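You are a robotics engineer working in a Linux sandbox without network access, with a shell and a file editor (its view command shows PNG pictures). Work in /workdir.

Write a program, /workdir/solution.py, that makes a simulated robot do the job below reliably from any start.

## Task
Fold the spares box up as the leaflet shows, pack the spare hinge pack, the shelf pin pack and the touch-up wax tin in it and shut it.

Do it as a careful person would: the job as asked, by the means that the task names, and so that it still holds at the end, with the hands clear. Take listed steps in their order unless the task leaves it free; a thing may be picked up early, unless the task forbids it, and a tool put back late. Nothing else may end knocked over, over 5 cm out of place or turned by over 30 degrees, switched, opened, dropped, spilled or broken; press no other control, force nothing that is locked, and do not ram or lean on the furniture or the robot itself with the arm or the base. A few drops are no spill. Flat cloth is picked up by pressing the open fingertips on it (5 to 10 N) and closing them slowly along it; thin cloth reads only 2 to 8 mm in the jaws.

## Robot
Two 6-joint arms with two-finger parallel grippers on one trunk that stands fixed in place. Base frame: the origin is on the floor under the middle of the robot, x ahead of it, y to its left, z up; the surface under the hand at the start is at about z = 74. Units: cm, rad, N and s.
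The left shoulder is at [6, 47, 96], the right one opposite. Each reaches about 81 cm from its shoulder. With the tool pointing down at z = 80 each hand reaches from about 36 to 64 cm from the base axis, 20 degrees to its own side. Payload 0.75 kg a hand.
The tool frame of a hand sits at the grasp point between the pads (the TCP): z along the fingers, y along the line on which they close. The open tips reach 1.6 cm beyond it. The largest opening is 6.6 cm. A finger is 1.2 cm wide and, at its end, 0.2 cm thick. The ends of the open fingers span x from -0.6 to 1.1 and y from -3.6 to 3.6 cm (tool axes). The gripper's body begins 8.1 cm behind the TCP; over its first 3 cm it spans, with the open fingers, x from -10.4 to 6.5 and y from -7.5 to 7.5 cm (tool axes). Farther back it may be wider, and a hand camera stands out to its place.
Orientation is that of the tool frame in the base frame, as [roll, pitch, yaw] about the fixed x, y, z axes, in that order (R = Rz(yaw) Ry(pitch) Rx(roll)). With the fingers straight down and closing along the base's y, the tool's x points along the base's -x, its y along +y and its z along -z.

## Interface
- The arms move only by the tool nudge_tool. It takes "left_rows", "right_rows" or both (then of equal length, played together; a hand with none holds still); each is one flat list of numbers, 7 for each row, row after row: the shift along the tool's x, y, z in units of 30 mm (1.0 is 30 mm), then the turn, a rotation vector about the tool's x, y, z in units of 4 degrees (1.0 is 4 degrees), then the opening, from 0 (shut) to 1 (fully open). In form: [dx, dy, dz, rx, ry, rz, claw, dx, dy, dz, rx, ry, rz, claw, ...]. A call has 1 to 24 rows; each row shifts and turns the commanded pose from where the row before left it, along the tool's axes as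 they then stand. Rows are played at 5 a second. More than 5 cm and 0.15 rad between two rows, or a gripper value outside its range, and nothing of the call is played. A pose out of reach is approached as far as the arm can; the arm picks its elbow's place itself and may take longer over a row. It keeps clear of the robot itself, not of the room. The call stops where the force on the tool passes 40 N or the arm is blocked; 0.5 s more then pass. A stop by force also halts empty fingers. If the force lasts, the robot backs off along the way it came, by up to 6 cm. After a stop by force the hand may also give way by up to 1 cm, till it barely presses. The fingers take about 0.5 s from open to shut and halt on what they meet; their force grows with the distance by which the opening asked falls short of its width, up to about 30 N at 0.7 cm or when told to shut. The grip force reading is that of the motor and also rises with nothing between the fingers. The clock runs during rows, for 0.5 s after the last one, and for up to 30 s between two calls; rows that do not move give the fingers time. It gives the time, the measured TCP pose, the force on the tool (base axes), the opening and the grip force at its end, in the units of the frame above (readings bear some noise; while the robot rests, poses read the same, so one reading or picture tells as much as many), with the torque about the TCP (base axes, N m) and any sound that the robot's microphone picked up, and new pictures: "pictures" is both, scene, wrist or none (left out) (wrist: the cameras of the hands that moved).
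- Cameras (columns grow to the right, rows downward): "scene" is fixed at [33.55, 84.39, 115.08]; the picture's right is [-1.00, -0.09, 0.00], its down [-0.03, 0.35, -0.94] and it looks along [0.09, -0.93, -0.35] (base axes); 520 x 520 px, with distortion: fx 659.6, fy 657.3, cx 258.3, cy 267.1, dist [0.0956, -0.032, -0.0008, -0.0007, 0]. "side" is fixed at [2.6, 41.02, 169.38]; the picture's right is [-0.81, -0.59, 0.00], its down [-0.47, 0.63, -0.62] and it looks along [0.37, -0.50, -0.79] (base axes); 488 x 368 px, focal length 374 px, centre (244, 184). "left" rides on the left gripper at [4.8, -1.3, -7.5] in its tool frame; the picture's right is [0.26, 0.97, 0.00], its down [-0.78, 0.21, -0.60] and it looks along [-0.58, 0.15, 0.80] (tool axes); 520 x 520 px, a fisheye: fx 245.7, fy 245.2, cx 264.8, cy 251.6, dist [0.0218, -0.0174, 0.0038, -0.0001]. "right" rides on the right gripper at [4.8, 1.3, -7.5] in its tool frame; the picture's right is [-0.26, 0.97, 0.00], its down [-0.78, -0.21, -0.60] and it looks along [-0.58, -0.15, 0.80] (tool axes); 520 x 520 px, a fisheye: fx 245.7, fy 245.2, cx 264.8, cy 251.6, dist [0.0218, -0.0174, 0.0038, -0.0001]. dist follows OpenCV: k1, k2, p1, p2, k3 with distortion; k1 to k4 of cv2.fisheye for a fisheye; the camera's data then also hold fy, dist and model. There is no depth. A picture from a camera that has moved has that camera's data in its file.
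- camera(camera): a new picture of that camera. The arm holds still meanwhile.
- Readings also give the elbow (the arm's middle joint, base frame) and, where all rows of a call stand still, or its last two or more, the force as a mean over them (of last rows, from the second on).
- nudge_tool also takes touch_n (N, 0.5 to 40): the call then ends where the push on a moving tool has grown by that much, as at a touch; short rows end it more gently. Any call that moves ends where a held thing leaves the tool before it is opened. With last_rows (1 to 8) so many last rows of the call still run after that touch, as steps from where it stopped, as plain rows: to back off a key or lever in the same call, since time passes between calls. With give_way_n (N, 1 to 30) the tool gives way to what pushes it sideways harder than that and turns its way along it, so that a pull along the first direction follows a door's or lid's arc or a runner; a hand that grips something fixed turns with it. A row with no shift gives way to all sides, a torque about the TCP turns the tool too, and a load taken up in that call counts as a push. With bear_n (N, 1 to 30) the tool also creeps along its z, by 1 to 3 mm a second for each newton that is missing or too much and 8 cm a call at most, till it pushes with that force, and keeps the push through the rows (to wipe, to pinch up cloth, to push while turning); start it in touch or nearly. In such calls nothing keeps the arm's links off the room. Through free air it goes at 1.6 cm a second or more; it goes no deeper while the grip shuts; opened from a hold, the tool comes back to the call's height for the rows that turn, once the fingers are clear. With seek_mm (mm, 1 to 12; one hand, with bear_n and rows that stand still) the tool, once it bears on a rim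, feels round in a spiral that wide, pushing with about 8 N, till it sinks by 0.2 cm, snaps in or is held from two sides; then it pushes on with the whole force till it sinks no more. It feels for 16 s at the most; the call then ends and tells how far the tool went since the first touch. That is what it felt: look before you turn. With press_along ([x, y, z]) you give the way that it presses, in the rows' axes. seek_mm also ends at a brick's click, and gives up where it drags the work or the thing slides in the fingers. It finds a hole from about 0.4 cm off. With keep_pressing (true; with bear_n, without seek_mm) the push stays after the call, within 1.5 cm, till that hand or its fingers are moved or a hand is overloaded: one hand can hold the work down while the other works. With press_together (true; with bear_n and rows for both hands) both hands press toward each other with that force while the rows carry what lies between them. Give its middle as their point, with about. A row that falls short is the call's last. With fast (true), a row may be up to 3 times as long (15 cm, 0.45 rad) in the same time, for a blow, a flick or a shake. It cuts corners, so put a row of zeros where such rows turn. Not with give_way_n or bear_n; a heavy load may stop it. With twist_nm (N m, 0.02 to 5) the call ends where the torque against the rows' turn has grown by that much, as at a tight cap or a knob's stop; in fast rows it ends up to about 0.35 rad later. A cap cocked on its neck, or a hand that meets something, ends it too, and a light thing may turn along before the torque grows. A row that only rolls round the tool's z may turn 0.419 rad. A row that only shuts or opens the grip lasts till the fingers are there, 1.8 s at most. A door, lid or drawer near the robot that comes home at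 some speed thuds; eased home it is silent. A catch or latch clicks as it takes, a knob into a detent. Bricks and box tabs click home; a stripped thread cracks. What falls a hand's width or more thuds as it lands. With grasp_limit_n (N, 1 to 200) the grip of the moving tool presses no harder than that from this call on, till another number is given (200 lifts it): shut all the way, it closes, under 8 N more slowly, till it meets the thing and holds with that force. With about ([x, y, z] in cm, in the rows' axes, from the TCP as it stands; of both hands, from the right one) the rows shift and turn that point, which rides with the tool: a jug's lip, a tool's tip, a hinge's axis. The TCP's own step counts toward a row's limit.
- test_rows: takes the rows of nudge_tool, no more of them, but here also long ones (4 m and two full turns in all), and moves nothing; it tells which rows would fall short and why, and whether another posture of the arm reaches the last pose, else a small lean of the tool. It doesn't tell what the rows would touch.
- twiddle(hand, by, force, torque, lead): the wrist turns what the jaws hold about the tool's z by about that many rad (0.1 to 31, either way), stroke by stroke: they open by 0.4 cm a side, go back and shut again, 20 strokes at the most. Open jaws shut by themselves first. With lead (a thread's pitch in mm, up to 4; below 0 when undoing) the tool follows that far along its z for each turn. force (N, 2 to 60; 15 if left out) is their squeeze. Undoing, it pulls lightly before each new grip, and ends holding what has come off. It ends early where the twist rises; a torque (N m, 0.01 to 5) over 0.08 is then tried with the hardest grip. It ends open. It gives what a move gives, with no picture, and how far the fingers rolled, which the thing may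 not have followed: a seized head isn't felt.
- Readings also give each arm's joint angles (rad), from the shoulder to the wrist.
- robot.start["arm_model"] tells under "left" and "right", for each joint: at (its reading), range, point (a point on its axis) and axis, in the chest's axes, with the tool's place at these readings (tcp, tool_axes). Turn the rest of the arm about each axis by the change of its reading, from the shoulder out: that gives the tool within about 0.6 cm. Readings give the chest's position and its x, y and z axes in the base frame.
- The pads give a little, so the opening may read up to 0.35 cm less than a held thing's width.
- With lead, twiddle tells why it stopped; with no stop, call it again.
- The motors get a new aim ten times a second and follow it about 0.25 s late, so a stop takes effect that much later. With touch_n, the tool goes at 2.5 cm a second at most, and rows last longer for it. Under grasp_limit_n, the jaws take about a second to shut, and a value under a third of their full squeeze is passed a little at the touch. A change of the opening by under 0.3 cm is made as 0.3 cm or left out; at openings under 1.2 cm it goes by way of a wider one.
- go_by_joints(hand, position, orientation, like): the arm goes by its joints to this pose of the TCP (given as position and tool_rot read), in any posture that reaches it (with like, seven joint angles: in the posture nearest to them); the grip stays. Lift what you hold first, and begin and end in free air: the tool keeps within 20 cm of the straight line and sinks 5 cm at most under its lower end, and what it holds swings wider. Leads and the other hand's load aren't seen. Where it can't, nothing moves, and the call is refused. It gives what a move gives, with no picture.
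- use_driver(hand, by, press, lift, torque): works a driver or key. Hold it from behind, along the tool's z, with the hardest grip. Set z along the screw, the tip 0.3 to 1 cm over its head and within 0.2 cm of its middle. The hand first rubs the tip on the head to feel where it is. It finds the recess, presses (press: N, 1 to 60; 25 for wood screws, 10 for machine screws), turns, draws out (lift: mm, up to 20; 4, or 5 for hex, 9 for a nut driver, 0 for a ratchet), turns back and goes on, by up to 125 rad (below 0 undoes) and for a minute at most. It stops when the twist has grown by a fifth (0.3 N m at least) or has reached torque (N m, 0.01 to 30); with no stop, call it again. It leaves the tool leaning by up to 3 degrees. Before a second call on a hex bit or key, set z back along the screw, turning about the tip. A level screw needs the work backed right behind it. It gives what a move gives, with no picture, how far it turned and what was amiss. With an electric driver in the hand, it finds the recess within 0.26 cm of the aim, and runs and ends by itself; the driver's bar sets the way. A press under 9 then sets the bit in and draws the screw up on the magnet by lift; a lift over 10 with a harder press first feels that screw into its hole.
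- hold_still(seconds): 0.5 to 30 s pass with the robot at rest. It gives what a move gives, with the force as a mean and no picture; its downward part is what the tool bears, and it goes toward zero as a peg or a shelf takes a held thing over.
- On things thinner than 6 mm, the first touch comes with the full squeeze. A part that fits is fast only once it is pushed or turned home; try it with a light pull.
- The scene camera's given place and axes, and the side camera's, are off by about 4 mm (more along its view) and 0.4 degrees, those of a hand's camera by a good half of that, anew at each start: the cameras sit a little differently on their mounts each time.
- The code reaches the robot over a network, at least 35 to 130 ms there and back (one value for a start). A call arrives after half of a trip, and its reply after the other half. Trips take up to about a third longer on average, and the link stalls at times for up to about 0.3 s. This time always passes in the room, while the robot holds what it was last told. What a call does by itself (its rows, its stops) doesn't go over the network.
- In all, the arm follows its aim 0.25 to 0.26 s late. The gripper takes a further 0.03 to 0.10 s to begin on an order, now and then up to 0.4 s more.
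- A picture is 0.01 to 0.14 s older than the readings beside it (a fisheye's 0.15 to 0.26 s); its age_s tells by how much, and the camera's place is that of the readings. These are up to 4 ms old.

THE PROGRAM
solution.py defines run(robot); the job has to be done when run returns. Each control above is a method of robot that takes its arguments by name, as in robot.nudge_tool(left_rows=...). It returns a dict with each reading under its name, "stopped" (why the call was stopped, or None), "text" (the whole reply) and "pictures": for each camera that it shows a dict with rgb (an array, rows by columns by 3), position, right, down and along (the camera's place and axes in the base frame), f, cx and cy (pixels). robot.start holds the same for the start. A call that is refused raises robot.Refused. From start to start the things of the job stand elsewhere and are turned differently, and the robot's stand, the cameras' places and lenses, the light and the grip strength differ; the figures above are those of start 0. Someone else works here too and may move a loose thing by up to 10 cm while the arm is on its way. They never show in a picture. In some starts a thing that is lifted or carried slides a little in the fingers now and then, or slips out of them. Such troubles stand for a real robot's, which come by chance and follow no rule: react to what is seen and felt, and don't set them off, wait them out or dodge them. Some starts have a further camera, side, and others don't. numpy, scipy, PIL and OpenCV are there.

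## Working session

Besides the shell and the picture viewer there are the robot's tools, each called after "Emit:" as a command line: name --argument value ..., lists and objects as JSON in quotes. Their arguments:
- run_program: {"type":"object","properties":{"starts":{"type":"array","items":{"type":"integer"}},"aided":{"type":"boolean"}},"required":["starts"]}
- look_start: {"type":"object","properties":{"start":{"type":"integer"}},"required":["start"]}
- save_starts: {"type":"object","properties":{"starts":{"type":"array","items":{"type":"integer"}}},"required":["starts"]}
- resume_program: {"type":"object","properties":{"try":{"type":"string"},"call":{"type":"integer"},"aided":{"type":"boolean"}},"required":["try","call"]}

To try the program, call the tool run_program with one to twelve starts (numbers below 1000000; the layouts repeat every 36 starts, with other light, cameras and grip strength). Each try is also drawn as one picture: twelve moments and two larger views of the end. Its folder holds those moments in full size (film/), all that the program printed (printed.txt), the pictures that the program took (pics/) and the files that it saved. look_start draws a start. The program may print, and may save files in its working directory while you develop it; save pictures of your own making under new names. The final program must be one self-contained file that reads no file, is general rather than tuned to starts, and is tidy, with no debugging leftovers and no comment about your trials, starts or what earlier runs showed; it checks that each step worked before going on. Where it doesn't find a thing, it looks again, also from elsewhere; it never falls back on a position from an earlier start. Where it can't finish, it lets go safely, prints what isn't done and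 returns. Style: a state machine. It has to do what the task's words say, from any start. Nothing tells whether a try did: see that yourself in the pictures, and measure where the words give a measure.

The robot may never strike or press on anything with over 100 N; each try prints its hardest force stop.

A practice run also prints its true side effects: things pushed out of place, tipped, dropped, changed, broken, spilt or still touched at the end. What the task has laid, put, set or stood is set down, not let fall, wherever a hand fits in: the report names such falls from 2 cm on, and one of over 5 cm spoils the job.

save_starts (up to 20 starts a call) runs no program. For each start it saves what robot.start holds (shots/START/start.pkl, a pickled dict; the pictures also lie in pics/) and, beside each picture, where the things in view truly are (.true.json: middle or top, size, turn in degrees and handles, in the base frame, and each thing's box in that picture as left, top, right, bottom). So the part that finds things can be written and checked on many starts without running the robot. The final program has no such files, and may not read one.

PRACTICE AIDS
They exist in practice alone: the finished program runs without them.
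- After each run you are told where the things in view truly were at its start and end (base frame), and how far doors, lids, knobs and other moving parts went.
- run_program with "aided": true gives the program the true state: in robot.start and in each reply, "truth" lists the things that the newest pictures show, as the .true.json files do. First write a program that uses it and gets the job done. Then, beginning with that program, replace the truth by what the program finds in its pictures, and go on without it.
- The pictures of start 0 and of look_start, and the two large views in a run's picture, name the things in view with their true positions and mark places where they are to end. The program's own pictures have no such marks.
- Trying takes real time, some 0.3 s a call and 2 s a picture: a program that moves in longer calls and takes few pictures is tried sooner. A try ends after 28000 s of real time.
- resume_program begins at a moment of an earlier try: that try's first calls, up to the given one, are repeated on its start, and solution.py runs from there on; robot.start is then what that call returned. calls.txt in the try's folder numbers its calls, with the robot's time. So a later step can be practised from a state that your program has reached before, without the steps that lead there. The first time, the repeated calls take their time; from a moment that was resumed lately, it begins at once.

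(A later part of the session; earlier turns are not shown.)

```bash
cd /workdir && cat src/f_bench.py
```

```text
# ---------------------------------------------------------------------------------- the bench

EYE = np.array([4.8, 0, -9.1])      # about where a hand's camera is, in tool axes from the tips
REACH = 59.                         # from shoulder to wrist, with the elbow still well bent
HOME = np.array([38., -4, 0])       # where the box is within easy reach of both hands
WALL, COVER = ("front wall", "wall top", "inner wall"), ("back wall", "lid", "flap")
WALL_GRIPS = {"front wall": (0, -8.33, ((-1, 0), (1, 0))),
              "near side": (-9.65, 0, ((0, 1), (0, -1))), "far side": (9.65, 0, ((0, 1), (0, -1)))}


class Act:
    """A move with the hand that is to make it."""

    def __init__(self, move, hand, *details):
        self.move, self.hand, self.details = move, hand, details

    def creases(self):
        """The creases that the move works."""
        if self.move in (lift_front_wall, break_wall_top, roll_wall_over):
            return WALL[::2]
        if self.move in (raise_back_wall, crease_lid, bring_lid_over):
            return COVER
        return [detail for detail in self.details if isinstance(detail, str)]

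    def rehearse(self, box):
        ghost = Ghost()
        self.move(box, ghost, *self.details)
        return ghost

    def poses(self, box):
        return self.rehearse(box).poses


Plan = namedtuple("Plan", "cost carrier in_the_way")


def drawn_back(pose, by):
    return pose._replace(p=pose.p - by * pose.R[:, 2])


def sample(poses):
    return poses[::max(1, len(poses) // 14)] + poses[-1:]


def leeway(hand, poses, shifts=np.zeros((1, 3))):
    """How much nearer to its platform the robot would let the hand come at these poses."""
    return PLATFORM.gap(hand_points([hand.reckoned(pose) for pose in poses]), shifts) - 1.1


def peering(eye, target, camera):
    """The open hand with its camera at `eye`, pointing at the target."""
    R = axes(np.subtract(target, eye), camera)
    return Pose(eye - R @ EYE, R, OPEN)


class Bench:
    """What is on the table, and how to get about, look at things and find room to work."""

    def __init__(self, robot):
        self.rig = Rig(robot)
        self.tracker = Tracker(self.rig.hands)
        self.items = items()
        self.solids, self.edge, self.bare = [PLATFORM], None, None
        self.views = {}         # each hand's newest picture
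        self.holders = set()    # the hands that are holding the box
        self.packed = set()

    @property
    def box(self):
        return self.tracker.box

    @property
    def loose(self):
        return [item for item in self.items if item.centre is not None and item not in self.packed]

    def hand(self, end):
        """The hand on the side of the front wall (-1) or of the lid (1)."""
        return self.rig.hands[0 if end * self.tracker.flip > 0 else 1]

    def other(self, hand):
        return self.rig.hands[hand is self.rig.hands[0]]

    # ------------------------------------------------------------------ getting about

    def relief(self, without=None):
        """A function that gives the height of the highest thing near each of some points."""
        points = np.vstack([box.cloud() for box in self.tracker.likely_boxes()]
                           + [item.points() for item in self.items if item.centre is not None and item is not without])
        heights = np.full((200, 200), TABLE, np.float32)

        def cells(at):
            return tuple(np.clip(np.rint(at[:, :2] + (50, 100)), 0, 199).astype(int).T)

        np.maximum.at(heights, cells(points), points[:, 2])
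        heights = cv2.dilate(heights, cv2.getStructuringElement(cv2.MORPH_ELLIPSE, (7, 7)))
        return lambda at: heights[cells(at)]

    def clearance(self, hand, poses, cargo=NOTHING):
        """By how much a hand at these poses keeps off the furniture and the other hand."""
        other, points = self.other(hand), hand_points(poses, cargo)
        elbow, wrist = other.forward(other.angles + other.offset)[2][2:4]
        body = np.vstack([hand_points([other.pose]), np.linspace(elbow, wrist, 10)])
        return min(cKDTree(body).query(points)[0].min() - 3, leeway(hand, poses)[0],
                   *(solid.gap(points)[0] - .8 for solid in self.solids))

    def route(self, hand, goal, item=None, cargo=NOTHING):
        """A path through free air to above the goal, as low as the things on the table allow."""
        start, relief = hand.aim, self.relief(item)
        ways = [[start, goal]]
        for x, z in ((34, 0), (28, 0), (34, 90), (28, 98)):
            stops = [pose._replace(p=np.array([x, pose.p[1], max(z, start.p[2], goal.p[2])]))
                     for pose in (start, goal)]
            ways += [[start, stops[0], stops[1], goal],
                     [start, stops[0], stops[0]._replace(R=goal.R), goal],
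                     [start, stops[1]._replace(R=start.R), stops[1], goal]]
        best = min(-.7, self.clearance(hand, [start]) - .5), None
        for stops in ways:
            try:
                path = [start] + [pose for a, b in zip(stops, stops[1:]) for pose in hand.sweep(a, b)]
            except Fault:
                continue
            clouds = [hand_points([pose], cargo) for pose in path]
            heights = maximum_filter1d([pose.p[2] + (relief(cloud) + 1.2 - cloud[:, 2]).max()
                                        for pose, cloud in zip(path, clouds)], 3)
            path = [raised(pose, max(height, pose.p[2]) - TABLE) for pose, height in zip(path, heights)]
            if all(hand.inverse(pose) is not None for pose in path):
                clear = self.clearance(hand, path[1:], cargo)
                best = max(best, (clear, path), key=lambda way: way[0])
                if clear > 0:
                    break
        if best[1] is None:
            raise Fault(f"no free way for the {hand.name} hand to {np.round(goal.p)}")
        return best[1]

    def travel(self, hand, goal):
        if strides(hand.aim, goal, .3, 1) > 1 or hand.aim.w != goal.w:
            hand.play(self.route(hand, goal) + [goal], rest=0)

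    def park(self, hand):
        if hand not in self.holders:
            side = np.sign(hand.shoulder[1])
            self.travel(hand, Pose(np.array([30, 40 * side, 96]), axes(-Z, -X), OPEN))

    def free(self, hand):
        """Lets go of the card and draws the hand back into free air."""
        hand.relax()
        points = hand_points([hand.pose])
        with suppress(Fault):
            if (points[:, 2] - self.relief()(points)).min() < 2 or hand.width > .1 and hand.squeeze > 3:
                hand.grip(min(OPEN, hand.width + 2 * (hand.width > .1)), rest=3)
                hand.shift(7 * unit(Z - hand.aim.R[:, 2]), step=1.)
        with suppress(Fault):
            hand.anchor()

    # ------------------------------------------------------------------ looking

    def picture(self, hand):
        aim = hand.aim
        hand.play([aim], rest=2)
        if strides(hand.pose, aim, .8, 3) > 1:
            hand.anchor()
            hand.go(aim, rest=3)
        picture = self.rig.robot.camera(camera=hand.name)["pictures"][hand.name]
        self.views[hand] = View(hand, picture, hand in self.views and self.views[hand].tones)
        return self.views[hand]

    def vantages(self, hand, target, distance, tilts):
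        """Poses in free air from which the hand's camera sees the target, each with its joints' way there."""
        box, relief, now = self.box, self.relief(), hand.angles + hand.offset
        for tilt in tilts:
            for bearing in range(0, 360, 60) if tilt else [0]:
                eye = target + distance * box.way(sin(tilt) * sin(bearing), sin(tilt) * cos(bearing), cos(tilt))
                for camera in ((-1, 0), (0, 1), (0, -1), (1, 0)):
                    pose = peering(eye, target, box.way(*camera))
                    q, points = hand.inverse(pose), hand_points([pose])
                    if (q is not None and q[4] > .4 and abs(q[5]) < 2.6 and self.clearance(hand, [pose]) > 1
                            and (points[:, 2] - relief(points)).min() > 1.5):
                        yield pose, np.abs(q - now).sum()

    def tour(self, hand, ranked, count):
        """Takes pictures from the first few of these poses that differ well from each other."""
        been = []
        for pose in ranked:
            if len(been) < count and all(strides(pose, old, 8, 50) > 1 for old in been):
                try:
                    path = self.route(hand, pose)
                except Fault:
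                    continue
                been.append(pose)
                hand.play(path + [pose], rest=0)
                yield self.picture(hand)

    def knows(self, names):
        return all(self.tracker.doubt(name) < SURE for name in names)

    def look(self, hand, *names, here=True):
        """Finds the box's place and the angles of these creases; from elsewhere if need be."""
        if here and self.tracker.see(self.picture(hand)) and self.knows(names):
            return
        box = self.box
        rim = box.rim()[0][np.isin(SHAPE.panel, [0, *map(NAMES.index, names)])]
        target = (2 * rim[-len(rim) // 3:].mean(0) + box.origin) / 3 if names else box.at(0, 0, 3)
        for hand in [hand] + [self.other(hand)] * (not self.holders):
            self.park(self.other(hand))
            for distance in (23, 33):
                options = [(self.tracker.worth(self.views[hand].imagined(pose), names) - .5 * way, pose)
                           for pose, way in self.vantages(hand, target, distance, (0, 20, 40))]
                options.sort(key=lambda option: -option[0])
                for view in self.tour(hand, [pose for _, pose in options], 2):
                    if self.tracker.see(view, 13) and self.knows(names):
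                        return
        raise Fault("can't make out the " + (" and the ".join(names) or "box"))

    def perform(self, act):
        """Goes to where a move begins, makes sure of the box's place from there, and makes it."""
        self.park(self.other(act.hand))
        self.travel(act.hand, act.poses(self.box)[0])
        if not self.tracker.see(self.picture(act.hand)):
            self.look(act.hand, here=False)
        if self.slack([act], self.box)[0] < -1.4 or not self.feasible([act], self.box, .02):
            raise Fault("the box has been moved")
        self.travel(act.hand, act.poses(self.box)[0])
        box = self.box
        self.tracker.loosen(.25 if self.holders else .5, {})
        try:
            act.move(box, act.hand, *act.details)
        except Fault:
            self.tracker.loosen(1, dict.fromkeys(act.creases(), 20))
            raise

    @contextmanager
    def holding(self, act):
        """One hand holds the box down meanwhile."""
        self.perform(act)
        self.holders.add(act.hand)
        yield
        lifted = act.hand.aim._replace(p=act.hand.aim.p + 9 * Z)
        if self.clearance(act.hand, [act.hand.aim, lifted]) < 1:
            self.park(self.other(act.hand))
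        let_go(act.hand)
        self.holders.remove(act.hand)

    # ------------------------------------------------------------------ finding room

    def traces(self, acts, box, stops=()):
        """The points that the hands pass, and those that the box passes."""
        return (np.vstack([hand_points(sample(act.poses(box))) for act in acts] + [NOTHING]),
                np.vstack([place.cloud()[::2] for place in (box, *stops)]))

    def slack(self, acts, box, shifts=np.zeros((1, 3)), stops=()):
        """For each shift of the box, how many cm of room and reach these acts have to spare."""
        hands, card = self.traces(acts, box, stops)
        feet = [place.at(u, v) for place in (box, *stops) for u in (-7, 7) for v in (-8, 14)]
        spare = [solid.gap(points, shifts) - margin
                 for solid in self.solids for points, margin in ((hands, 1.1), (card, .4))]
        spare.append(self.edge.gap(np.vstack([hands[hands[:, 2] < TABLE + .7], feet]), shifts) - 1)
        for act in acts:
            hand, ghost = act.hand, act.rehearse(box)
            wrists = np.array([pose.p - hand.hand * pose.R[:, 2] for pose in ghost.poses]) - hand.shoulder
            spare += [REACH - np.linalg.norm(wrists + shifts[:, None], axis=2).max(1),
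                      leeway(hand, sample(ghost.pushes), shifts) - .7]
        return np.min(spare, 0)

    def feasible(self, acts, box, margin=.08):
        """Whether the joints' ranges allow these acts, with a margin (rad)."""
        angles = (act.hand.inverse(pose, margin) for act in acts for pose in act.poses(box))
        return all(q is not None and q[4] > .12 + margin for q in angles)

    def in_the_way(self, acts, box, stops=()):
        points = np.vstack(self.traces(acts, box, stops))
        return {item for item in self.loose if item.solid().gap(points)[0] < 1.2}

    def carriers(self, place):
        """The acts that might take the box to a place."""
        box = self.box
        walls = [name for name in WALL_GRIPS if 75 < box[name] < 105]
        if "front wall" in walls:
            walls = ["front wall"]
        for along, lean, end, name in itertools.product((0, 5), (0, 20), (-1, 1), walls):
            u, v, cameras = WALL_GRIPS[name]
            for camera in cameras:
                yield Act(slide, self.hand(end), place, u - along * (not u), v + end * along * (not v), camera, lean)
        if not walls:
            for v, lean in ((6, 12), (6, 28), (0, 20), (12, 20), (-6, 20), (18, 20)):
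                for end in (-1, 1):
                    yield Act(drag, self.hand(end), place, end, v, lean)

    def carrier(self, place, stops):
        """The act that has the most room for taking the box to a place, and how many cm it lacks."""
        box, best = self.box, (None, 1.1)
        enough = min(0, self.slack([], box)[0])
        for act in self.carriers(place):
            lack = max(0, enough - self.slack([act], box, stops=stops)[0])
            if lack < best[1] and self.feasible([act], box):
                best = act, lack
            if best[1] < .2:
                break
        return best

    def plan(self, acts):
        """The cheapest way to get room for these acts: where to take the box and what to put aside."""
        box = self.box
        best = Plan(np.inf, None, set())
        spare = self.slack(acts, box)[0]
        if spare > -.8 and self.feasible(acts, box):
            blocking = self.in_the_way(acts, box)
            best = Plan(8 * len(blocking) + 40 * max(0, -spare), None, blocking)
            if best.cost == 0:
                return best
        turnable = any(75 < box[name] < 105 for name in WALL_GRIPS)
        home = HOME * (1, box.flip, 1)
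        shifts = np.array([(x, y, 0) for x in np.arange(27, 52, .75) for y in np.arange(-28, 22, 2.)]) - home
        options = []
        for yaw in np.arange(-36, 37, 4.) if turnable else box.place[2:]:
            turned = box.moved(home + (0, 0, yaw))
            places, spare = turned.place + shifts, self.slack(acts, turned, shifts)
            points = np.vstack(self.traces(acts, turned))
            costs = (2 + 4 * np.maximum(0, 1.5 - spare) + 40 * np.maximum(0, -spare)
                     + sum(8 * (item.solid().gap(points, shifts) < 2) for item in self.loose)
                     + .1 * np.linalg.norm((places - box.place) * (1, 1, .3), axis=1)
                     + .15 * np.linalg.norm((places - home) * (1, 1, .5), axis=1))
            options += [(cost, place) for cost, place, fits in zip(costs, places, spare > -.8) if fits]
        for cost, place in sorted(options, key=lambda option: option[0])[:120:2]:
            if cost < best.cost and self.feasible(acts, box.moved(place)):
                stops = waypoints(box, place)[::-3]
                carrier, lack = self.carrier(place, stops)
                if carrier:
                    there = self.in_the_way(acts, box.moved(place))
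                    underway = self.in_the_way([carrier], box, stops)
                    best = min(best, Plan(cost + 10 * lack + 8 * len(underway - there), carrier, there | underway),
                               key=lambda plan: plan.cost)
        return best

    def arrange(self, *acts, then=()):
        """Makes room for these acts, and for those that follow if it can, by moving the box and the items."""
        if not acts:
            return
        for _ in range(6):
            plan = self.plan(acts + then)
            if then and plan.cost > 40:
                plan = min(plan, self.plan(acts), key=lambda option: option.cost)
            if plan.cost == np.inf:
                raise Fault("no room to work")
            for item in plan.in_the_way:
                self.put_aside(item)
            if not plan.carrier:
                return
            self.perform(plan.carrier)
            self.tracker.mean[PLACE] = plan.carrier.details[0]
            self.tracker.forget(PLACE, [2, 2, 6])
            self.look(plan.carrier.hand)
        raise Fault("the box won't go where there is room")

    # ------------------------------------------------------------------ the loose things

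    def sweep_table(self, hand):
        """Pictures of the table from high up: the middle, the back, the front and the hand's own end."""
        side = np.sign(hand.shoulder[1])
        self.park(self.other(hand))
        for eye, target in (((33, 8, 114), (39, 0)), ((35, 12, 114), (58, 0)), ((33, 14, 112), (24, 4)),
                            ((34, 38, 114), (37, 42)), ((38, 38, 114), (62, 38))):
            self.travel(hand, peering(np.array(eye) * (1, side, 1), (target[0], target[1] * side, TABLE), -X))
            yield self.picture(hand)

    def sight(self, item, view, within=.15):
        """Whether the picture shows the item well enough to grasp it."""
        self.tracker.place_camera(view)
        item.error = np.inf
        item.spot(view)
        return item.error < within

    def locate(self, item):
        """Finds an item: where it was last seen, else all over the table."""
        for within in (.15, .25, .35):
            if item.centre is not None:
                hand = self.nearest(item)
                self.park(self.other(hand))
                for distance in (24, 34):
                    options = sorted(self.vantages(hand, item.centre, distance, (0, 20, 38)),
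                                     key=lambda option: option[1] + 5 * option[0].R[2, 2])
                    before = item.centre
                    views = self.tour(hand, [pose for pose, _ in options], 2)
                    if any(self.sight(item, view, within) for view in views):
                        return
                if item.error < np.inf and np.linalg.norm(item.centre - before) > 3:
                    continue
            item.error = np.inf
            for hand in self.rig.hands:
                for view in self.sweep_table(hand):
                    item.spot(view)
        raise Fault("can't find the " + item.name)

    def nearest(self, item):
        return min(self.rig.hands, key=lambda hand: np.linalg.norm(hand.shoulder - item.centre))

    def grasps(self, item, hand):
        """The most upright poses in which the hand can take the item across its width, the best first."""
        others = [other.solid() for other in self.loose if other is not item]
        card = cKDTree(self.box.cloud())
        yaws = item.yaw + np.arange(0, 360, 30 if item.round else 180)
        for lean, roll in sorted(itertools.product(range(0, 41, 8), (0, 6, 12)), key=lambda t: t[0] + 2.5 * t[1]):
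            centre = item.centre + (max(.6, item.lying[2] - 2.2) + .6 * sin(lean) + 2.3 * sin(roll)) * Z
            found = []
            for yaw, ahead, aside in itertools.product(yaws, {lean, -lean}, {roll, -roll}):
                along, across, _ = spin(Z, yaw).T
                pose = Pose(centre, axes(along * sin(ahead) + across * sin(aside) - Z * cos(lean), along), OPEN)
                points, q = hand_points([pose]), hand.inverse(pose)
                if (q is not None and abs(q[5]) < 2.8 and self.clearance(hand, [pose]) > 0
                        and np.linalg.norm(pose.p - hand.hand * pose.R[:, 2] - hand.shoulder) < REACH + .5):
                    room = min(card.query(points)[0].min() - .5, *(s.gap(points)[0] for s in others), 1)
                    found.append((abs(q[5]) - 4 * room, pose))
            if found:
                return [pose for _, pose in sorted(found, key=lambda option: option[0])]
        raise Fault("can't reach the " + item.name)

    def approach(self, item, hand):
        """Brings the hand right above an item, looks at it from there and gives the pose for grasping it."""
        for _ in range(4):
            self.park(self.other(hand))
            aimed, before = self.grasps(item, hand)[0], item.centre
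            self.travel(hand, drawn_back(aimed, 9))
            if not self.sight(item, self.picture(hand)):
                self.locate(item)
            if np.linalg.norm(item.centre - before) < 1.5:
                self.park(self.other(hand))
                self.travel(hand, drawn_back(aimed, 9))
                return min(self.grasps(item, hand), key=lambda pose: strides(pose, aimed, 1, 1))
        raise Fault(f"the {item.name} won't keep still")

    def pick(self, item, hand):
        """Takes hold of an item, after a last look with the fingers about to pass it."""
        doubted = None
        for _ in range(4):
            grasp = self.approach(item, hand)
            hand.go(drawn_back(grasp, item.lying[2] + 1))
            hand.settle(grasp.R[:, :2].T, .2)
            view = self.picture(hand)
            self.tracker.place_camera(view)
            if item.stays(view) or doubted is not None and np.linalg.norm(item.centre - doubted) < .7:
                break
            doubted = item.centre
            hand.go(drawn_back(grasp, 9))
        else:
            raise Fault(f"the {item.name} won't keep still")
        hand.go(grasp, step=.8)
        if hand.pose.p[2] > grasp.p[2] + 1:
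            raise Fault("a finger has landed on the " + item.name)
        hand.grip(0, rest=4, grasp_limit_n=20)
        hand.relax()
        if not -.8 < hand.width - item.lying[1] < .5:
            raise Fault("missed the " + item.name)

    def carry(self, item, hand, goal):
        """Carries the held item low over the table and sets it down with the hand at `goal`."""
        start, width = hand.aim, hand.width
        cargo = (item.points() - start.p) @ start.R
        path = self.route(hand, goal, item, cargo)
        try:
            hand.play(path + glide(path[-1], [goal._replace(p=goal.p + Z)], 1.2), rest=1, carrying=True)
            hand.settle((X, Y), .2)
            hand.go(goal, step=.3, carrying=True)
        finally:
            shift = goal.R @ start.R.T
            item.centre = (hand.pose.p + shift @ (item.centre - start.p)) * (1, 1, 0) + TABLE * Z
            item.yaw += np.degrees(turn_of(shift)[2])
        if hand.width < width - 1:
            raise Fault("lost the " + item.name)
        hand.grip(min(OPEN, width + 1), rest=3)
        hand.relax()
        hand.shift(-8 * goal.R[:, 2], step=1.2, rest=0)

    @contextmanager
    def in_hand(self, item, hand):
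        """Picks an item up, and puts it back if it can't be set down as planned."""
        self.pick(item, hand)
        origin = hand.aim
        try:
            yield
        except Fault:
            if hand.squeeze > 3 and hand.width > item.lying[1] - 1:
                self.carry(item, hand, origin)
            raise

    def put_aside(self, item):
        """Sets an item down on bare table, out of the way of the box and within easy reach."""
        self.locate(item)
        hand = self.nearest(item)
        with self.in_hand(item, hand):
            self.carry(item, hand, self.free_spot(item, hand))

    def free_spot(self, item, hand):
        start = hand.aim
        taken = cKDTree(np.vstack([self.box.cloud(), *(o.points() for o in self.loose if o is not item)]))
        ring = np.array([(7 * cos(a), 7 * sin(a), 0) for a in range(0, 360, 30)])
        spots = [np.array([x, y * np.sign(hand.shoulder[1]), TABLE])
                 for x in range(30, 56, 3) for y in range(24, 60, 3)]
        spots = [spot for spot in spots if (self.bare.query(spot + ring)[0] < 1).mean() > .85
                 and taken.query(spot)[0] > 9.5 and all(solid.gap(spot + ring + 6 * Z)[0] > 3 for solid in self.solids)]
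        spots.sort(key=lambda spot: .15 * np.linalg.norm(spot - item.centre) - min(abs(spot[1]), 50))
        along = unit(start.R[:, 0] * (1, 1, 0))
        level = axes(start.R[:, 2] - np.cross(Z, along) * (np.cross(Z, along) @ start.R[:, 2]), along)
        for spot in spots:
            goal = Pose(spot + (start.p - item.centre), level, 0)
            if hand.inverse(goal) is not None and self.clearance(hand, [goal]) > 0:
                return goal
        raise Fault("nowhere to put the " + item.name)
```

```bash
cd /workdir && cat src/g_job.py
```

```text
# ---------------------------------------------------------------------------------- the job

SIDES = ["far side", "near side"]
EARS = ["far front ear", "near front ear", "far back ear", "near back ear"]
WINGS = ["far wing", "near wing"]


def reach_berth(box, hand, u, v, camera):
    """Where the hand sets an item down in the box."""
    hand.go(box.hand(u, v, 9, camera, 0, 6), box.hand(u, v, .9, camera, 0, 6))


class Job(Bench):
    """The state machine. Each state checks its own work and gives the next state."""

    def __init__(self, robot):
        super().__init__(robot)
        self.state, self.failed, self.faults = self.survey, None, Counter()

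    @property
    def order(self):
        return [self.survey, self.sides, self.crease_inner_wall, self.ears, self.front_wall, self.back_wall,
                self.lid_flaps, self.pack, self.lift_lid, self.shut, self.tuck, self.check]

    # ------------------------------------------------------------------ taking stock

    def find_blank(self, view):
        """Looks for the flat blank anywhere before the robot, either way round."""
        trials = []
        for flip in (1, -1):
            trial = copy.copy(self.tracker)
            trial.flip, trial.mean, trial.spread = flip, self.tracker.mean.copy(), self.tracker.spread.copy()
            trial.mean[PLACE] = 40, -5 * flip, 0
            trial.forget(PLACE, [9, 9, 30])
            trial.forget(JITTER, [.06] * 3 + [.002] * 3)
            trial.mean = trial.search(view, 26, 48)
            trials.append((trial.fit(view, trial.mean.copy(), (25, 20, 14, 9, 6, 4)), flip))
        fit, flip = max(trials, key=lambda trial: trial[0].quality)
        if fit.quality > .65:
            self.tracker.flip = flip
            self.tracker.adopt_fit(view, fit)
        return fit.quality > .65

    def map_room(self, views):
        """Finds the table, the leaflet and the items in the pictures from high up."""
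        for view in views:
            self.tracker.place_camera(view)
        box = self.box
        self.edge = find_table_edge(views, box)
        grid = np.array([(x, y, TABLE) for x in range(15, 70) for y in range(-70, 71)])
        self.bare = cKDTree(grid[table_evidence(views, box, grid) < 0])
        self.solids = [PLATFORM, find_leaflet([views[1], views[6]], box)]
        if self.solids[1] is None:
            raise Fault("can't find the leaflet")
        for item in self.items:
            item.error = np.inf
            for view in views:
                item.spot(view)

    def calibrate(self, end):
        """Learns a hand's errors from pictures of the blank in several postures, and from a touch."""
        hand, box, options = self.hand(end), self.box, []
        self.park(self.other(hand))
        for distance in (19, 28, 37):
            if len(options) < 12:
                options += [pose for v in (6 + 14 * end, 6 + 2 * end)
                            for pose, _ in self.vantages(hand, box.at(0, v), distance, (0, 40))]
        joints, chosen = np.array([hand.solve(pose) for pose in options]), [0]
        while len(chosen) < 5:
            chosen.append(np.linalg.norm(joints[:, None] - joints[chosen], axis=2).min(1).argmax())
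        for view in self.tour(hand, [options[k] for k in sorted(chosen, key=lambda k: joints[k, 5])], 5):
            self.tracker.see(view, 13)
        above, height = self.touch_spot(hand, (0, end))
        self.travel(hand, above)
        hand.go(raised(above, height + 1.1), rest=0)
        hand.go(raised(above, height - .8), step=.3, rest=2)
        self.tracker.touch(hand, TABLE + height)
        hand.go(above, rest=0)

    def touch_spot(self, hand, camera):
        """A pose over flat card or bare table near the hand's place of work, and the height under it."""
        box, usual = self.box, np.array([38, 10.5 * np.sign(hand.shoulder[1]), TABLE])
        ring = np.array([(r * cos(a), r * sin(a), 0) for r in (1, 2.5) for a in range(0, 360, 45)])
        options = []
        for spot in usual + np.array([(x, y, 0) for x in range(-10, 9, 2) for y in range(-16, 17, 2)]):
            card = SHAPE.label(box.local(spot + ring)) >= 0
            pose = box.hand(*box.local(spot)[:2], 6, camera)
            if ((card.all() or not card.any()) and self.edge.gap(spot + ring)[0] > 1
                    and all(item.solid().gap(spot + ring)[0] > 5 for item in self.loose)
                    and np.linalg.norm((spot - hand.shoulder)[:2]) < 54
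                    and self.clearance(hand, [pose, raised(pose, 0)]) > 1):
                options.append((np.linalg.norm(spot - usual) - 8 * card[0], pose, CARD * card[0]))
        return min(options, key=lambda option: option[0])[1:]

    def survey(self):
        views, found = [], False
        for hand in self.rig.hands:
            hand.anchor()
        for hand in self.rig.hands:
            for view in self.sweep_table(hand):
                views.append(view)
                if found:
                    self.tracker.see(view, 13)
                else:
                    found = self.find_blank(view)
        if not found:
            raise Fault("can't find the blank")
        self.map_room(views)
        for end in (1, -1):
            self.calibrate(end)
        self.map_room(views)
        for item in self.items:
            if item.centre is None:
                self.locate(item)
        return self.sides

    # ------------------------------------------------------------------ folding

    def prising(self, name, dip=2.4, top=52):
        end = 1 if PANELS[name].parent == "lid" else -1
        camera = (0, end) if name in SIDES + WINGS else (-1, 0)
        return Act(prise, self.hand(end), name, camera, 4 * (name in SIDES), dip, top)

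    def strip(self, hand):
        """Lays down card that has come up with a fingertip, and pins it while that hand lifts."""
        end = 1 if hand is self.hand(-1) else -1
        u, v, _ = self.box.local(hand.aim.p)
        pin = Act(press, self.other(hand), end, v + end * (12 - abs(u) / 3), 30, 18, -.4 * u)
        hand.go(raised(hand.aim, .4), step=.8)
        self.holders.add(hand)
        self.tracker.loosen(1.5, {})
        with self.holding(pin):
            hand.shift(8 * Z, step=.6)
            self.holders.remove(hand)

    def prise_up(self, name, enough, *then):
        """Prises a panel up till it stays this high, then makes room for the acts that follow."""
        dips, dip = itertools.cycle((3.1, 2.4, 3.6, 1.9)), 2.4
        for attempt in range(9):
            before = self.box[name]
            if before > enough:
                self.arrange(*then)
                return
            top = 32 if before < 6 and name.startswith("far") else 52
            act = self.prising(name, dip, top)
            if not attempt or self.slack([act], self.box)[0] < -.8:
                self.arrange(act, then=then)
            self.perform(act)
            self.tracker.expect(name, before + .3 * top, 10)
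            if PANELS[name].parent == "lid":
                self.tracker.loosen(0, {"back wall": 4, "lid": 2})
            if not self.tracker.see(self.picture(act.hand), 13):
                self.strip(act.hand)
            if not self.knows([name]):
                self.look(act.hand, name, here=False)
            if self.box[name] < before + 4:
                dip = next(dips)
        raise Fault(f"the {name} won't come off the table")

    def fold_to(self, name, least, aim, top, act_for, jostled=()):
        """Overfolds a panel, further each time, till it comes to rest at `least` degrees or more."""
        for _ in range(4):
            act = act_for(top)
            self.perform(act)
            self.tracker.expect(name, aim - 4, 13)
            for other, angle, doubt in jostled:
                self.tracker.expect(other, angle, doubt)
            self.look(act.hand, name)
            if self.box[name] >= least:
                return
            top = min(top + min((aim - self.box[name]) / 2, 10), 168)
        raise Fault(f"the {name} won't stay up")

    def side_acts(self, name, top=152):
        return Act(press, self.hand(1), 1, 4, 25), Act(fold_over, self.hand(-1), name, (0, 1), -4, 12, top, 20)

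    def sides(self):
        while todo := [name for name in SIDES if self.box[name] < 82]:
            name = min(todo, key=lambda side: self.plan([self.prising(side), *self.side_acts(side)]).cost)
            hold, push = self.side_acts(name)
            self.prise_up(name, 23, hold, push)
            ears = [(ear, -30, 12) for ear in EARS if PANELS[ear].parent == name]
            with self.holding(hold):
                self.fold_to(name, 82, 92, 150, lambda top: self.side_acts(name, top)[1], ears)
        return self.crease_inner_wall

    def crease_inner_wall(self):
        """Gives the inner wall its first crease while there is still room for the hand."""
        self.prise_up("inner wall", 17)
        return self.ears

    def ears(self):
        for name in EARS:
            u, end = np.sign(PANELS[name].crease[:2]).astype(int)
            side, hand = PANELS[name].parent, self.hand(end)
            if self.tracker.doubt(name) > 4:
                self.look(hand, name, here=False)
            if self.box[name] < 70:
                def sweep(top):
                    return Act(sweep_ear, hand, name, 21 if u > 0 else 12, top)

                hold = Act(clamp, self.other(hand), -end, u, *((6, 25) if end < 0 else (-1.5, 15)))
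                self.arrange(hold, sweep(150))
                with self.holding(hold):
                    self.tracker.expect(side, 90, 2)
                    self.tracker.loosen(0, {ear: 6 for ear in EARS if PANELS[ear].parent == side})
                    self.look(hand, name, here=False)
                    self.fold_to(name, 70, 85, 150, sweep)
                self.tracker.loosen(.3, {side: 3})
        return self.front_wall

    def front_wall(self):
        hand = self.hand(-1)
        hold = Act(press, self.hand(1), 1, 3.5, 35)
        lift, crack, roll = (Act(move, hand) for move in (lift_front_wall, break_wall_top, roll_wall_over))

        def work(act, angles, doubts):
            self.perform(act)
            for expectation in zip(WALL, angles, doubts):
                self.tracker.expect(*expectation)

        def cracked():
            return self.box["wall top"] + self.box["inner wall"] > 60

        self.arrange(hold, lift, crack, roll)
        with self.holding(hold):
            if self.box["front wall"] < 15:
                work(lift, (37, 4, min(self.box["inner wall"], 38)), (8, 1, 6))
                self.look(hand, "front wall")
            if self.box["front wall"] < 60:
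                if not cracked():
                    work(crack, (22, 56, 25), (6, 1, 12))
                    self.look(hand, "front wall", "inner wall")
                if not cracked():
                    raise Fault("the wall's top crease hasn't given")
                self.rig.clicks = 0
                work(roll, (90, 80, 100), (4, 2, 2))
            for ear in EARS[:2]:
                self.tracker.expect(ear, 90, 1)
            for height, lean in ((3, 14), (2, 16), (3.5, 18), (1.2, 12), (2, -8)):
                if self.rig.clicks >= 2:
                    break
                self.perform(Act(lock_wall, hand, height, lean))
        self.look(hand, "front wall")
        if self.rig.clicks < 1 or abs(self.box["front wall"] - 90) > 8:
            raise Fault("the tabs haven't gone into their slots")
        return self.back_wall

    def back_wall(self):
        """Stands the back wall up, with the flap for a handle."""
        hand = self.hand(1)
        hold, up = Act(press, self.hand(-1), -1, -2, 25), Act(raise_back_wall, hand)
        self.prise_up("flap", 10, hold, up)
        with self.holding(hold):
            self.perform(up)
            for expectation in (("back wall", 1, 3), ("lid", 2, 3), ("flap", 30, 10)):
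                self.tracker.expect(*expectation)
            self.look(hand, "lid", "flap")
        return self.lid_flaps

    def lid_flaps(self):
        hand, hold = self.hand(1), Act(press, self.hand(-1), -1, 16.2, 30)
        for name, camera, lean, dwell, least, aim, first in (
                *((wing, (0, -1), 12, 15, 90, 96, 149) for wing in WINGS), ("flap", (-1, 0), 0, 0, 58, 68, 128)):
            def push(top):
                return Act(fold_over, hand, name, camera, 0, lean, top, dwell)

            if self.box[name] < least:
                self.prise_up(name, 23, hold, push(first))
                with self.holding(hold):
                    self.tracker.expect("back wall", 0, 1)
                    self.tracker.expect("lid", 0, 1)
                    self.fold_to(name, least, aim, first, push)
                self.tracker.loosen(.2, {"back wall": 2, "lid": 2})
        return self.pack

    # ------------------------------------------------------------------ packing and shutting

    def pack(self):
        for item in self.items:
            if item in self.packed:
                continue
            self.locate(item)
            hand = self.nearest(item)
            if self.grasps(item, hand)[0].R[2, 2] > -.999:
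                self.put_aside(item)
                self.locate(item)
            end = -1 if hand is self.hand(-1) else 1
            berth = Act(reach_berth, hand, *item.berth, (0, end))
            self.arrange(berth)
            self.look(hand, here=False)
            with self.in_hand(item, hand):
                goal = berth.poses(self.box)[-1]
                self.carry(item, hand, goal._replace(p=hand.aim.p[2] * Z + goal.p * (1, 1, 0) + CARD * Z, w=0))
            if not self.sight(item, self.picture(hand)):
                self.locate(item)
            if (np.abs(self.box.local(item.points())) > (9.4, 8.3, 5.2)).any():
                raise Fault(f"the {item.name} isn't in the box")
            self.packed.add(item)
        return self.lift_lid

    def lift_lid(self):
        """Gives the lid its crease, which also leaves its end off the table."""
        hand = self.hand(1)
        hold, lift = Act(press, self.hand(-1), -1, 11.6, 28), Act(crease_lid, hand)
        for _ in range(3):
            if lid_section(self.box)[2] > 7.5 and self.box["lid"] > 7:
                return self.shut
            self.arrange(hold, lift)
            with self.holding(hold):
                self.tracker.expect("back wall", 0, 1)
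                self.perform(lift)
            self.tracker.expect("back wall", 3, 3)
            self.tracker.expect("lid", 18, 8)
            self.look(hand, "lid", here=False)
        raise Fault("the lid won't come off the table")

    def shut(self):
        """Brings the lid most of the way over, with the box held down by its front wall."""
        front, back = self.hand(-1), self.hand(1)
        braces = [Act(press, front, -1, -8.75, 42, 12, 0, 5.5)] * (lid_gap(self.box) > 55)
        over = Act(bring_lid_over, back, 45)
        self.arrange(*braces, over, Act(tuck_reach, front))
        for brace in braces:
            self.perform(brace)
            self.holders.add(front)
        self.perform(over)
        self.holders = {back}
        if braces:
            back.wait(15)
            front.bear(0 * Z)
            front.go(*(self.box.hand(0, v, z, (0, 1), 42) for v, z in ((-9.5, 7), (-15, 9))), step=1.)
        for name in EARS[2:]:
            self.tracker.expect(name, 90, 1)
        return self.tuck

    def tuck(self):
        """With the lid nearly down, pushes the flap inside the front wall and presses the lid home."""
        front, back = self.hand(-1), self.hand(1)
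        held, asked = self.box, 45
        for attempt in range(3):
            back.play([astride_fold(held, gap) for gap in span(asked, 27, 2.5)], rest=3)
            self.look_at_lid(27, (self.box["flap"], 12), "flap")
            box, gap, flap = self.box, lid_gap(self.box), self.box["flap"]
            if gap > 35:
                raise Fault("the lid hasn't come down")
            self.travel(front, raised(box.hand(0, -17, 0, (0, 1), 45), 11))
            front.go(on_flap(box, gap, flap - 22, 3.1), step=1.)
            front.load = box.way(0, 6 + 2 * attempt)
            front.play([on_flap(box, np.interp(angle, (flap, 108), (gap, gap - 2)), angle, 3.1)
                        for angle in span(flap - 22, 108, 7)], rest=2)
            gaps, asked = span(gap, 10, 1.6), 10 - max(0, gap - 27)
            self.rig.play({back: [astride_fold(held, g + asked - 10) for g in gaps],
                           front: [on_flap(box, min(g, gap - 2), 108, np.interp(g, (10, 17), (1.6, 3.1)))
                                   for g in gaps]}, rest=2)
            front.relax()
            front.shift(box.way(0, -7, 2.5), step=.8)
            if self.flap_is_in():
                break
        else:
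            raise Fault("the flap won't go in")
        back.play([astride_fold(held, gap) for gap in span(asked, asked - 8, 2)])
        self.tracker.expect("lid", 92 - self.box["back wall"], 3)
        self.travel(front, Act(press_home, front).poses(self.box)[0])
        press_home(self.box, front)
        back.shift(box.way(0, .8, 1), step=.5, rest=0)
        back.shift(9 * Z, step=1., rest=0)
        self.holders.clear()
        return self.check

    def look_at_lid(self, gap, flap, *names):
        """Measures the lid, which should be about `gap` degrees from shut on an upright back wall."""
        self.tracker.loosen(.6, {})
        for expectation in (("back wall", 89, 2), ("lid", 91 - gap, 6), ("flap", *flap)):
            self.tracker.expect(*expectation)
        self.look(self.hand(-1), "lid", *names, here=False)

    def flap_is_in(self):
        """Looks at the lid's height, then from right above for a flap before the front wall."""
        front = self.hand(-1)
        self.look_at_lid(10, (75, 28))
        self.tracker.expect("flap", 75, 28)
        self.travel(front, peering(self.box.at(0, -8, 27), self.box.at(0, -4, 5), self.box.way(0, 1)))
        self.look(front)
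        edge = self.box.local(self.box.folded(np.array([[0, 34.65, CARD / 2]])))[0]
        if lid_gap(self.box) > 15 or self.tracker.doubt("flap") < UNSURE and edge[1] < -9.3:
            return False
        self.tracker.expect("flap", 90, 3)
        return True

    def check(self):
        """Makes sure that the lid stays level with the hands off it."""
        front = self.hand(-1)
        for attempt in range(3):
            self.tracker.expect("back wall", 88, 2)
            self.tracker.expect("lid", 90, 10)
            self.tracker.loosen(.7, {})
            front.wait(10)
            self.look(front, "lid", here=False)
            if not 2 < lid_gap(self.box) < 12 or attempt == 2:
                break
            self.perform(Act(press_home, front, .4 * (attempt + 1)))
        if lid_gap(self.box) > 5:
            raise Fault("the lid hasn't stayed shut")
        for hand in self.rig.hands:
            self.park(hand)

    # ------------------------------------------------------------------ running

    def recover(self):
        """Frees the hands and finds the box again, then takes the work up where it failed."""
        self.holders.clear()
        for hand in sorted(self.rig.hands, key=lambda hand: hand.load[2], reverse=True):
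            self.free(hand)
        if self.faults[self.failed] > 4 or self.faults.total() > 16:
            return self.give_up
        if self.failed in (self.tuck, self.check):
            for expectation in zip(COVER, (55, 35, 70), (15, 18, 20)):
                self.tracker.expect(*expectation)
        if self.failed != self.survey:
            self.tracker.loosen(1, {})
            self.find_box_again()
            for name in CREASES:
                if self.tracker.doubt(name) > 8:
                    with suppress(Fault):
                        self.look(self.hand(1 if PANELS[name].crease[1] > 0 else -1), name, here=False)
        return self.lift_lid if self.failed in (self.shut, self.tuck, self.check) else self.failed

    def find_box_again(self):
        """Looks for the box where it was, else all over the table."""
        with suppress(Fault):
            return self.look(self.hand(1), here=False)
        if not any(self.tracker.see(view, 26) for hand in self.rig.hands for view in self.sweep_table(hand)):
            raise Fault("can't find the box")

    def give_up(self):
        names = [state.__name__.replace("_", " ") for state in self.order[self.order.index(self.failed):]]
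        print("Not done:", ", ".join(names))
        for hand in self.rig.hands:
            with suppress(Fault):
                self.park(hand)

    def step(self):
        try:
            self.state = self.state()
        except (Fault, ValueError) as fault:
            print(f"{self.state.__name__}: {fault}")
            if self.state != self.recover:
                self.failed = self.state
            self.faults[self.failed] += 1
            self.state = self.recover


def run(robot):
    job = Job(robot)
    while job.state:
        job.step()
```

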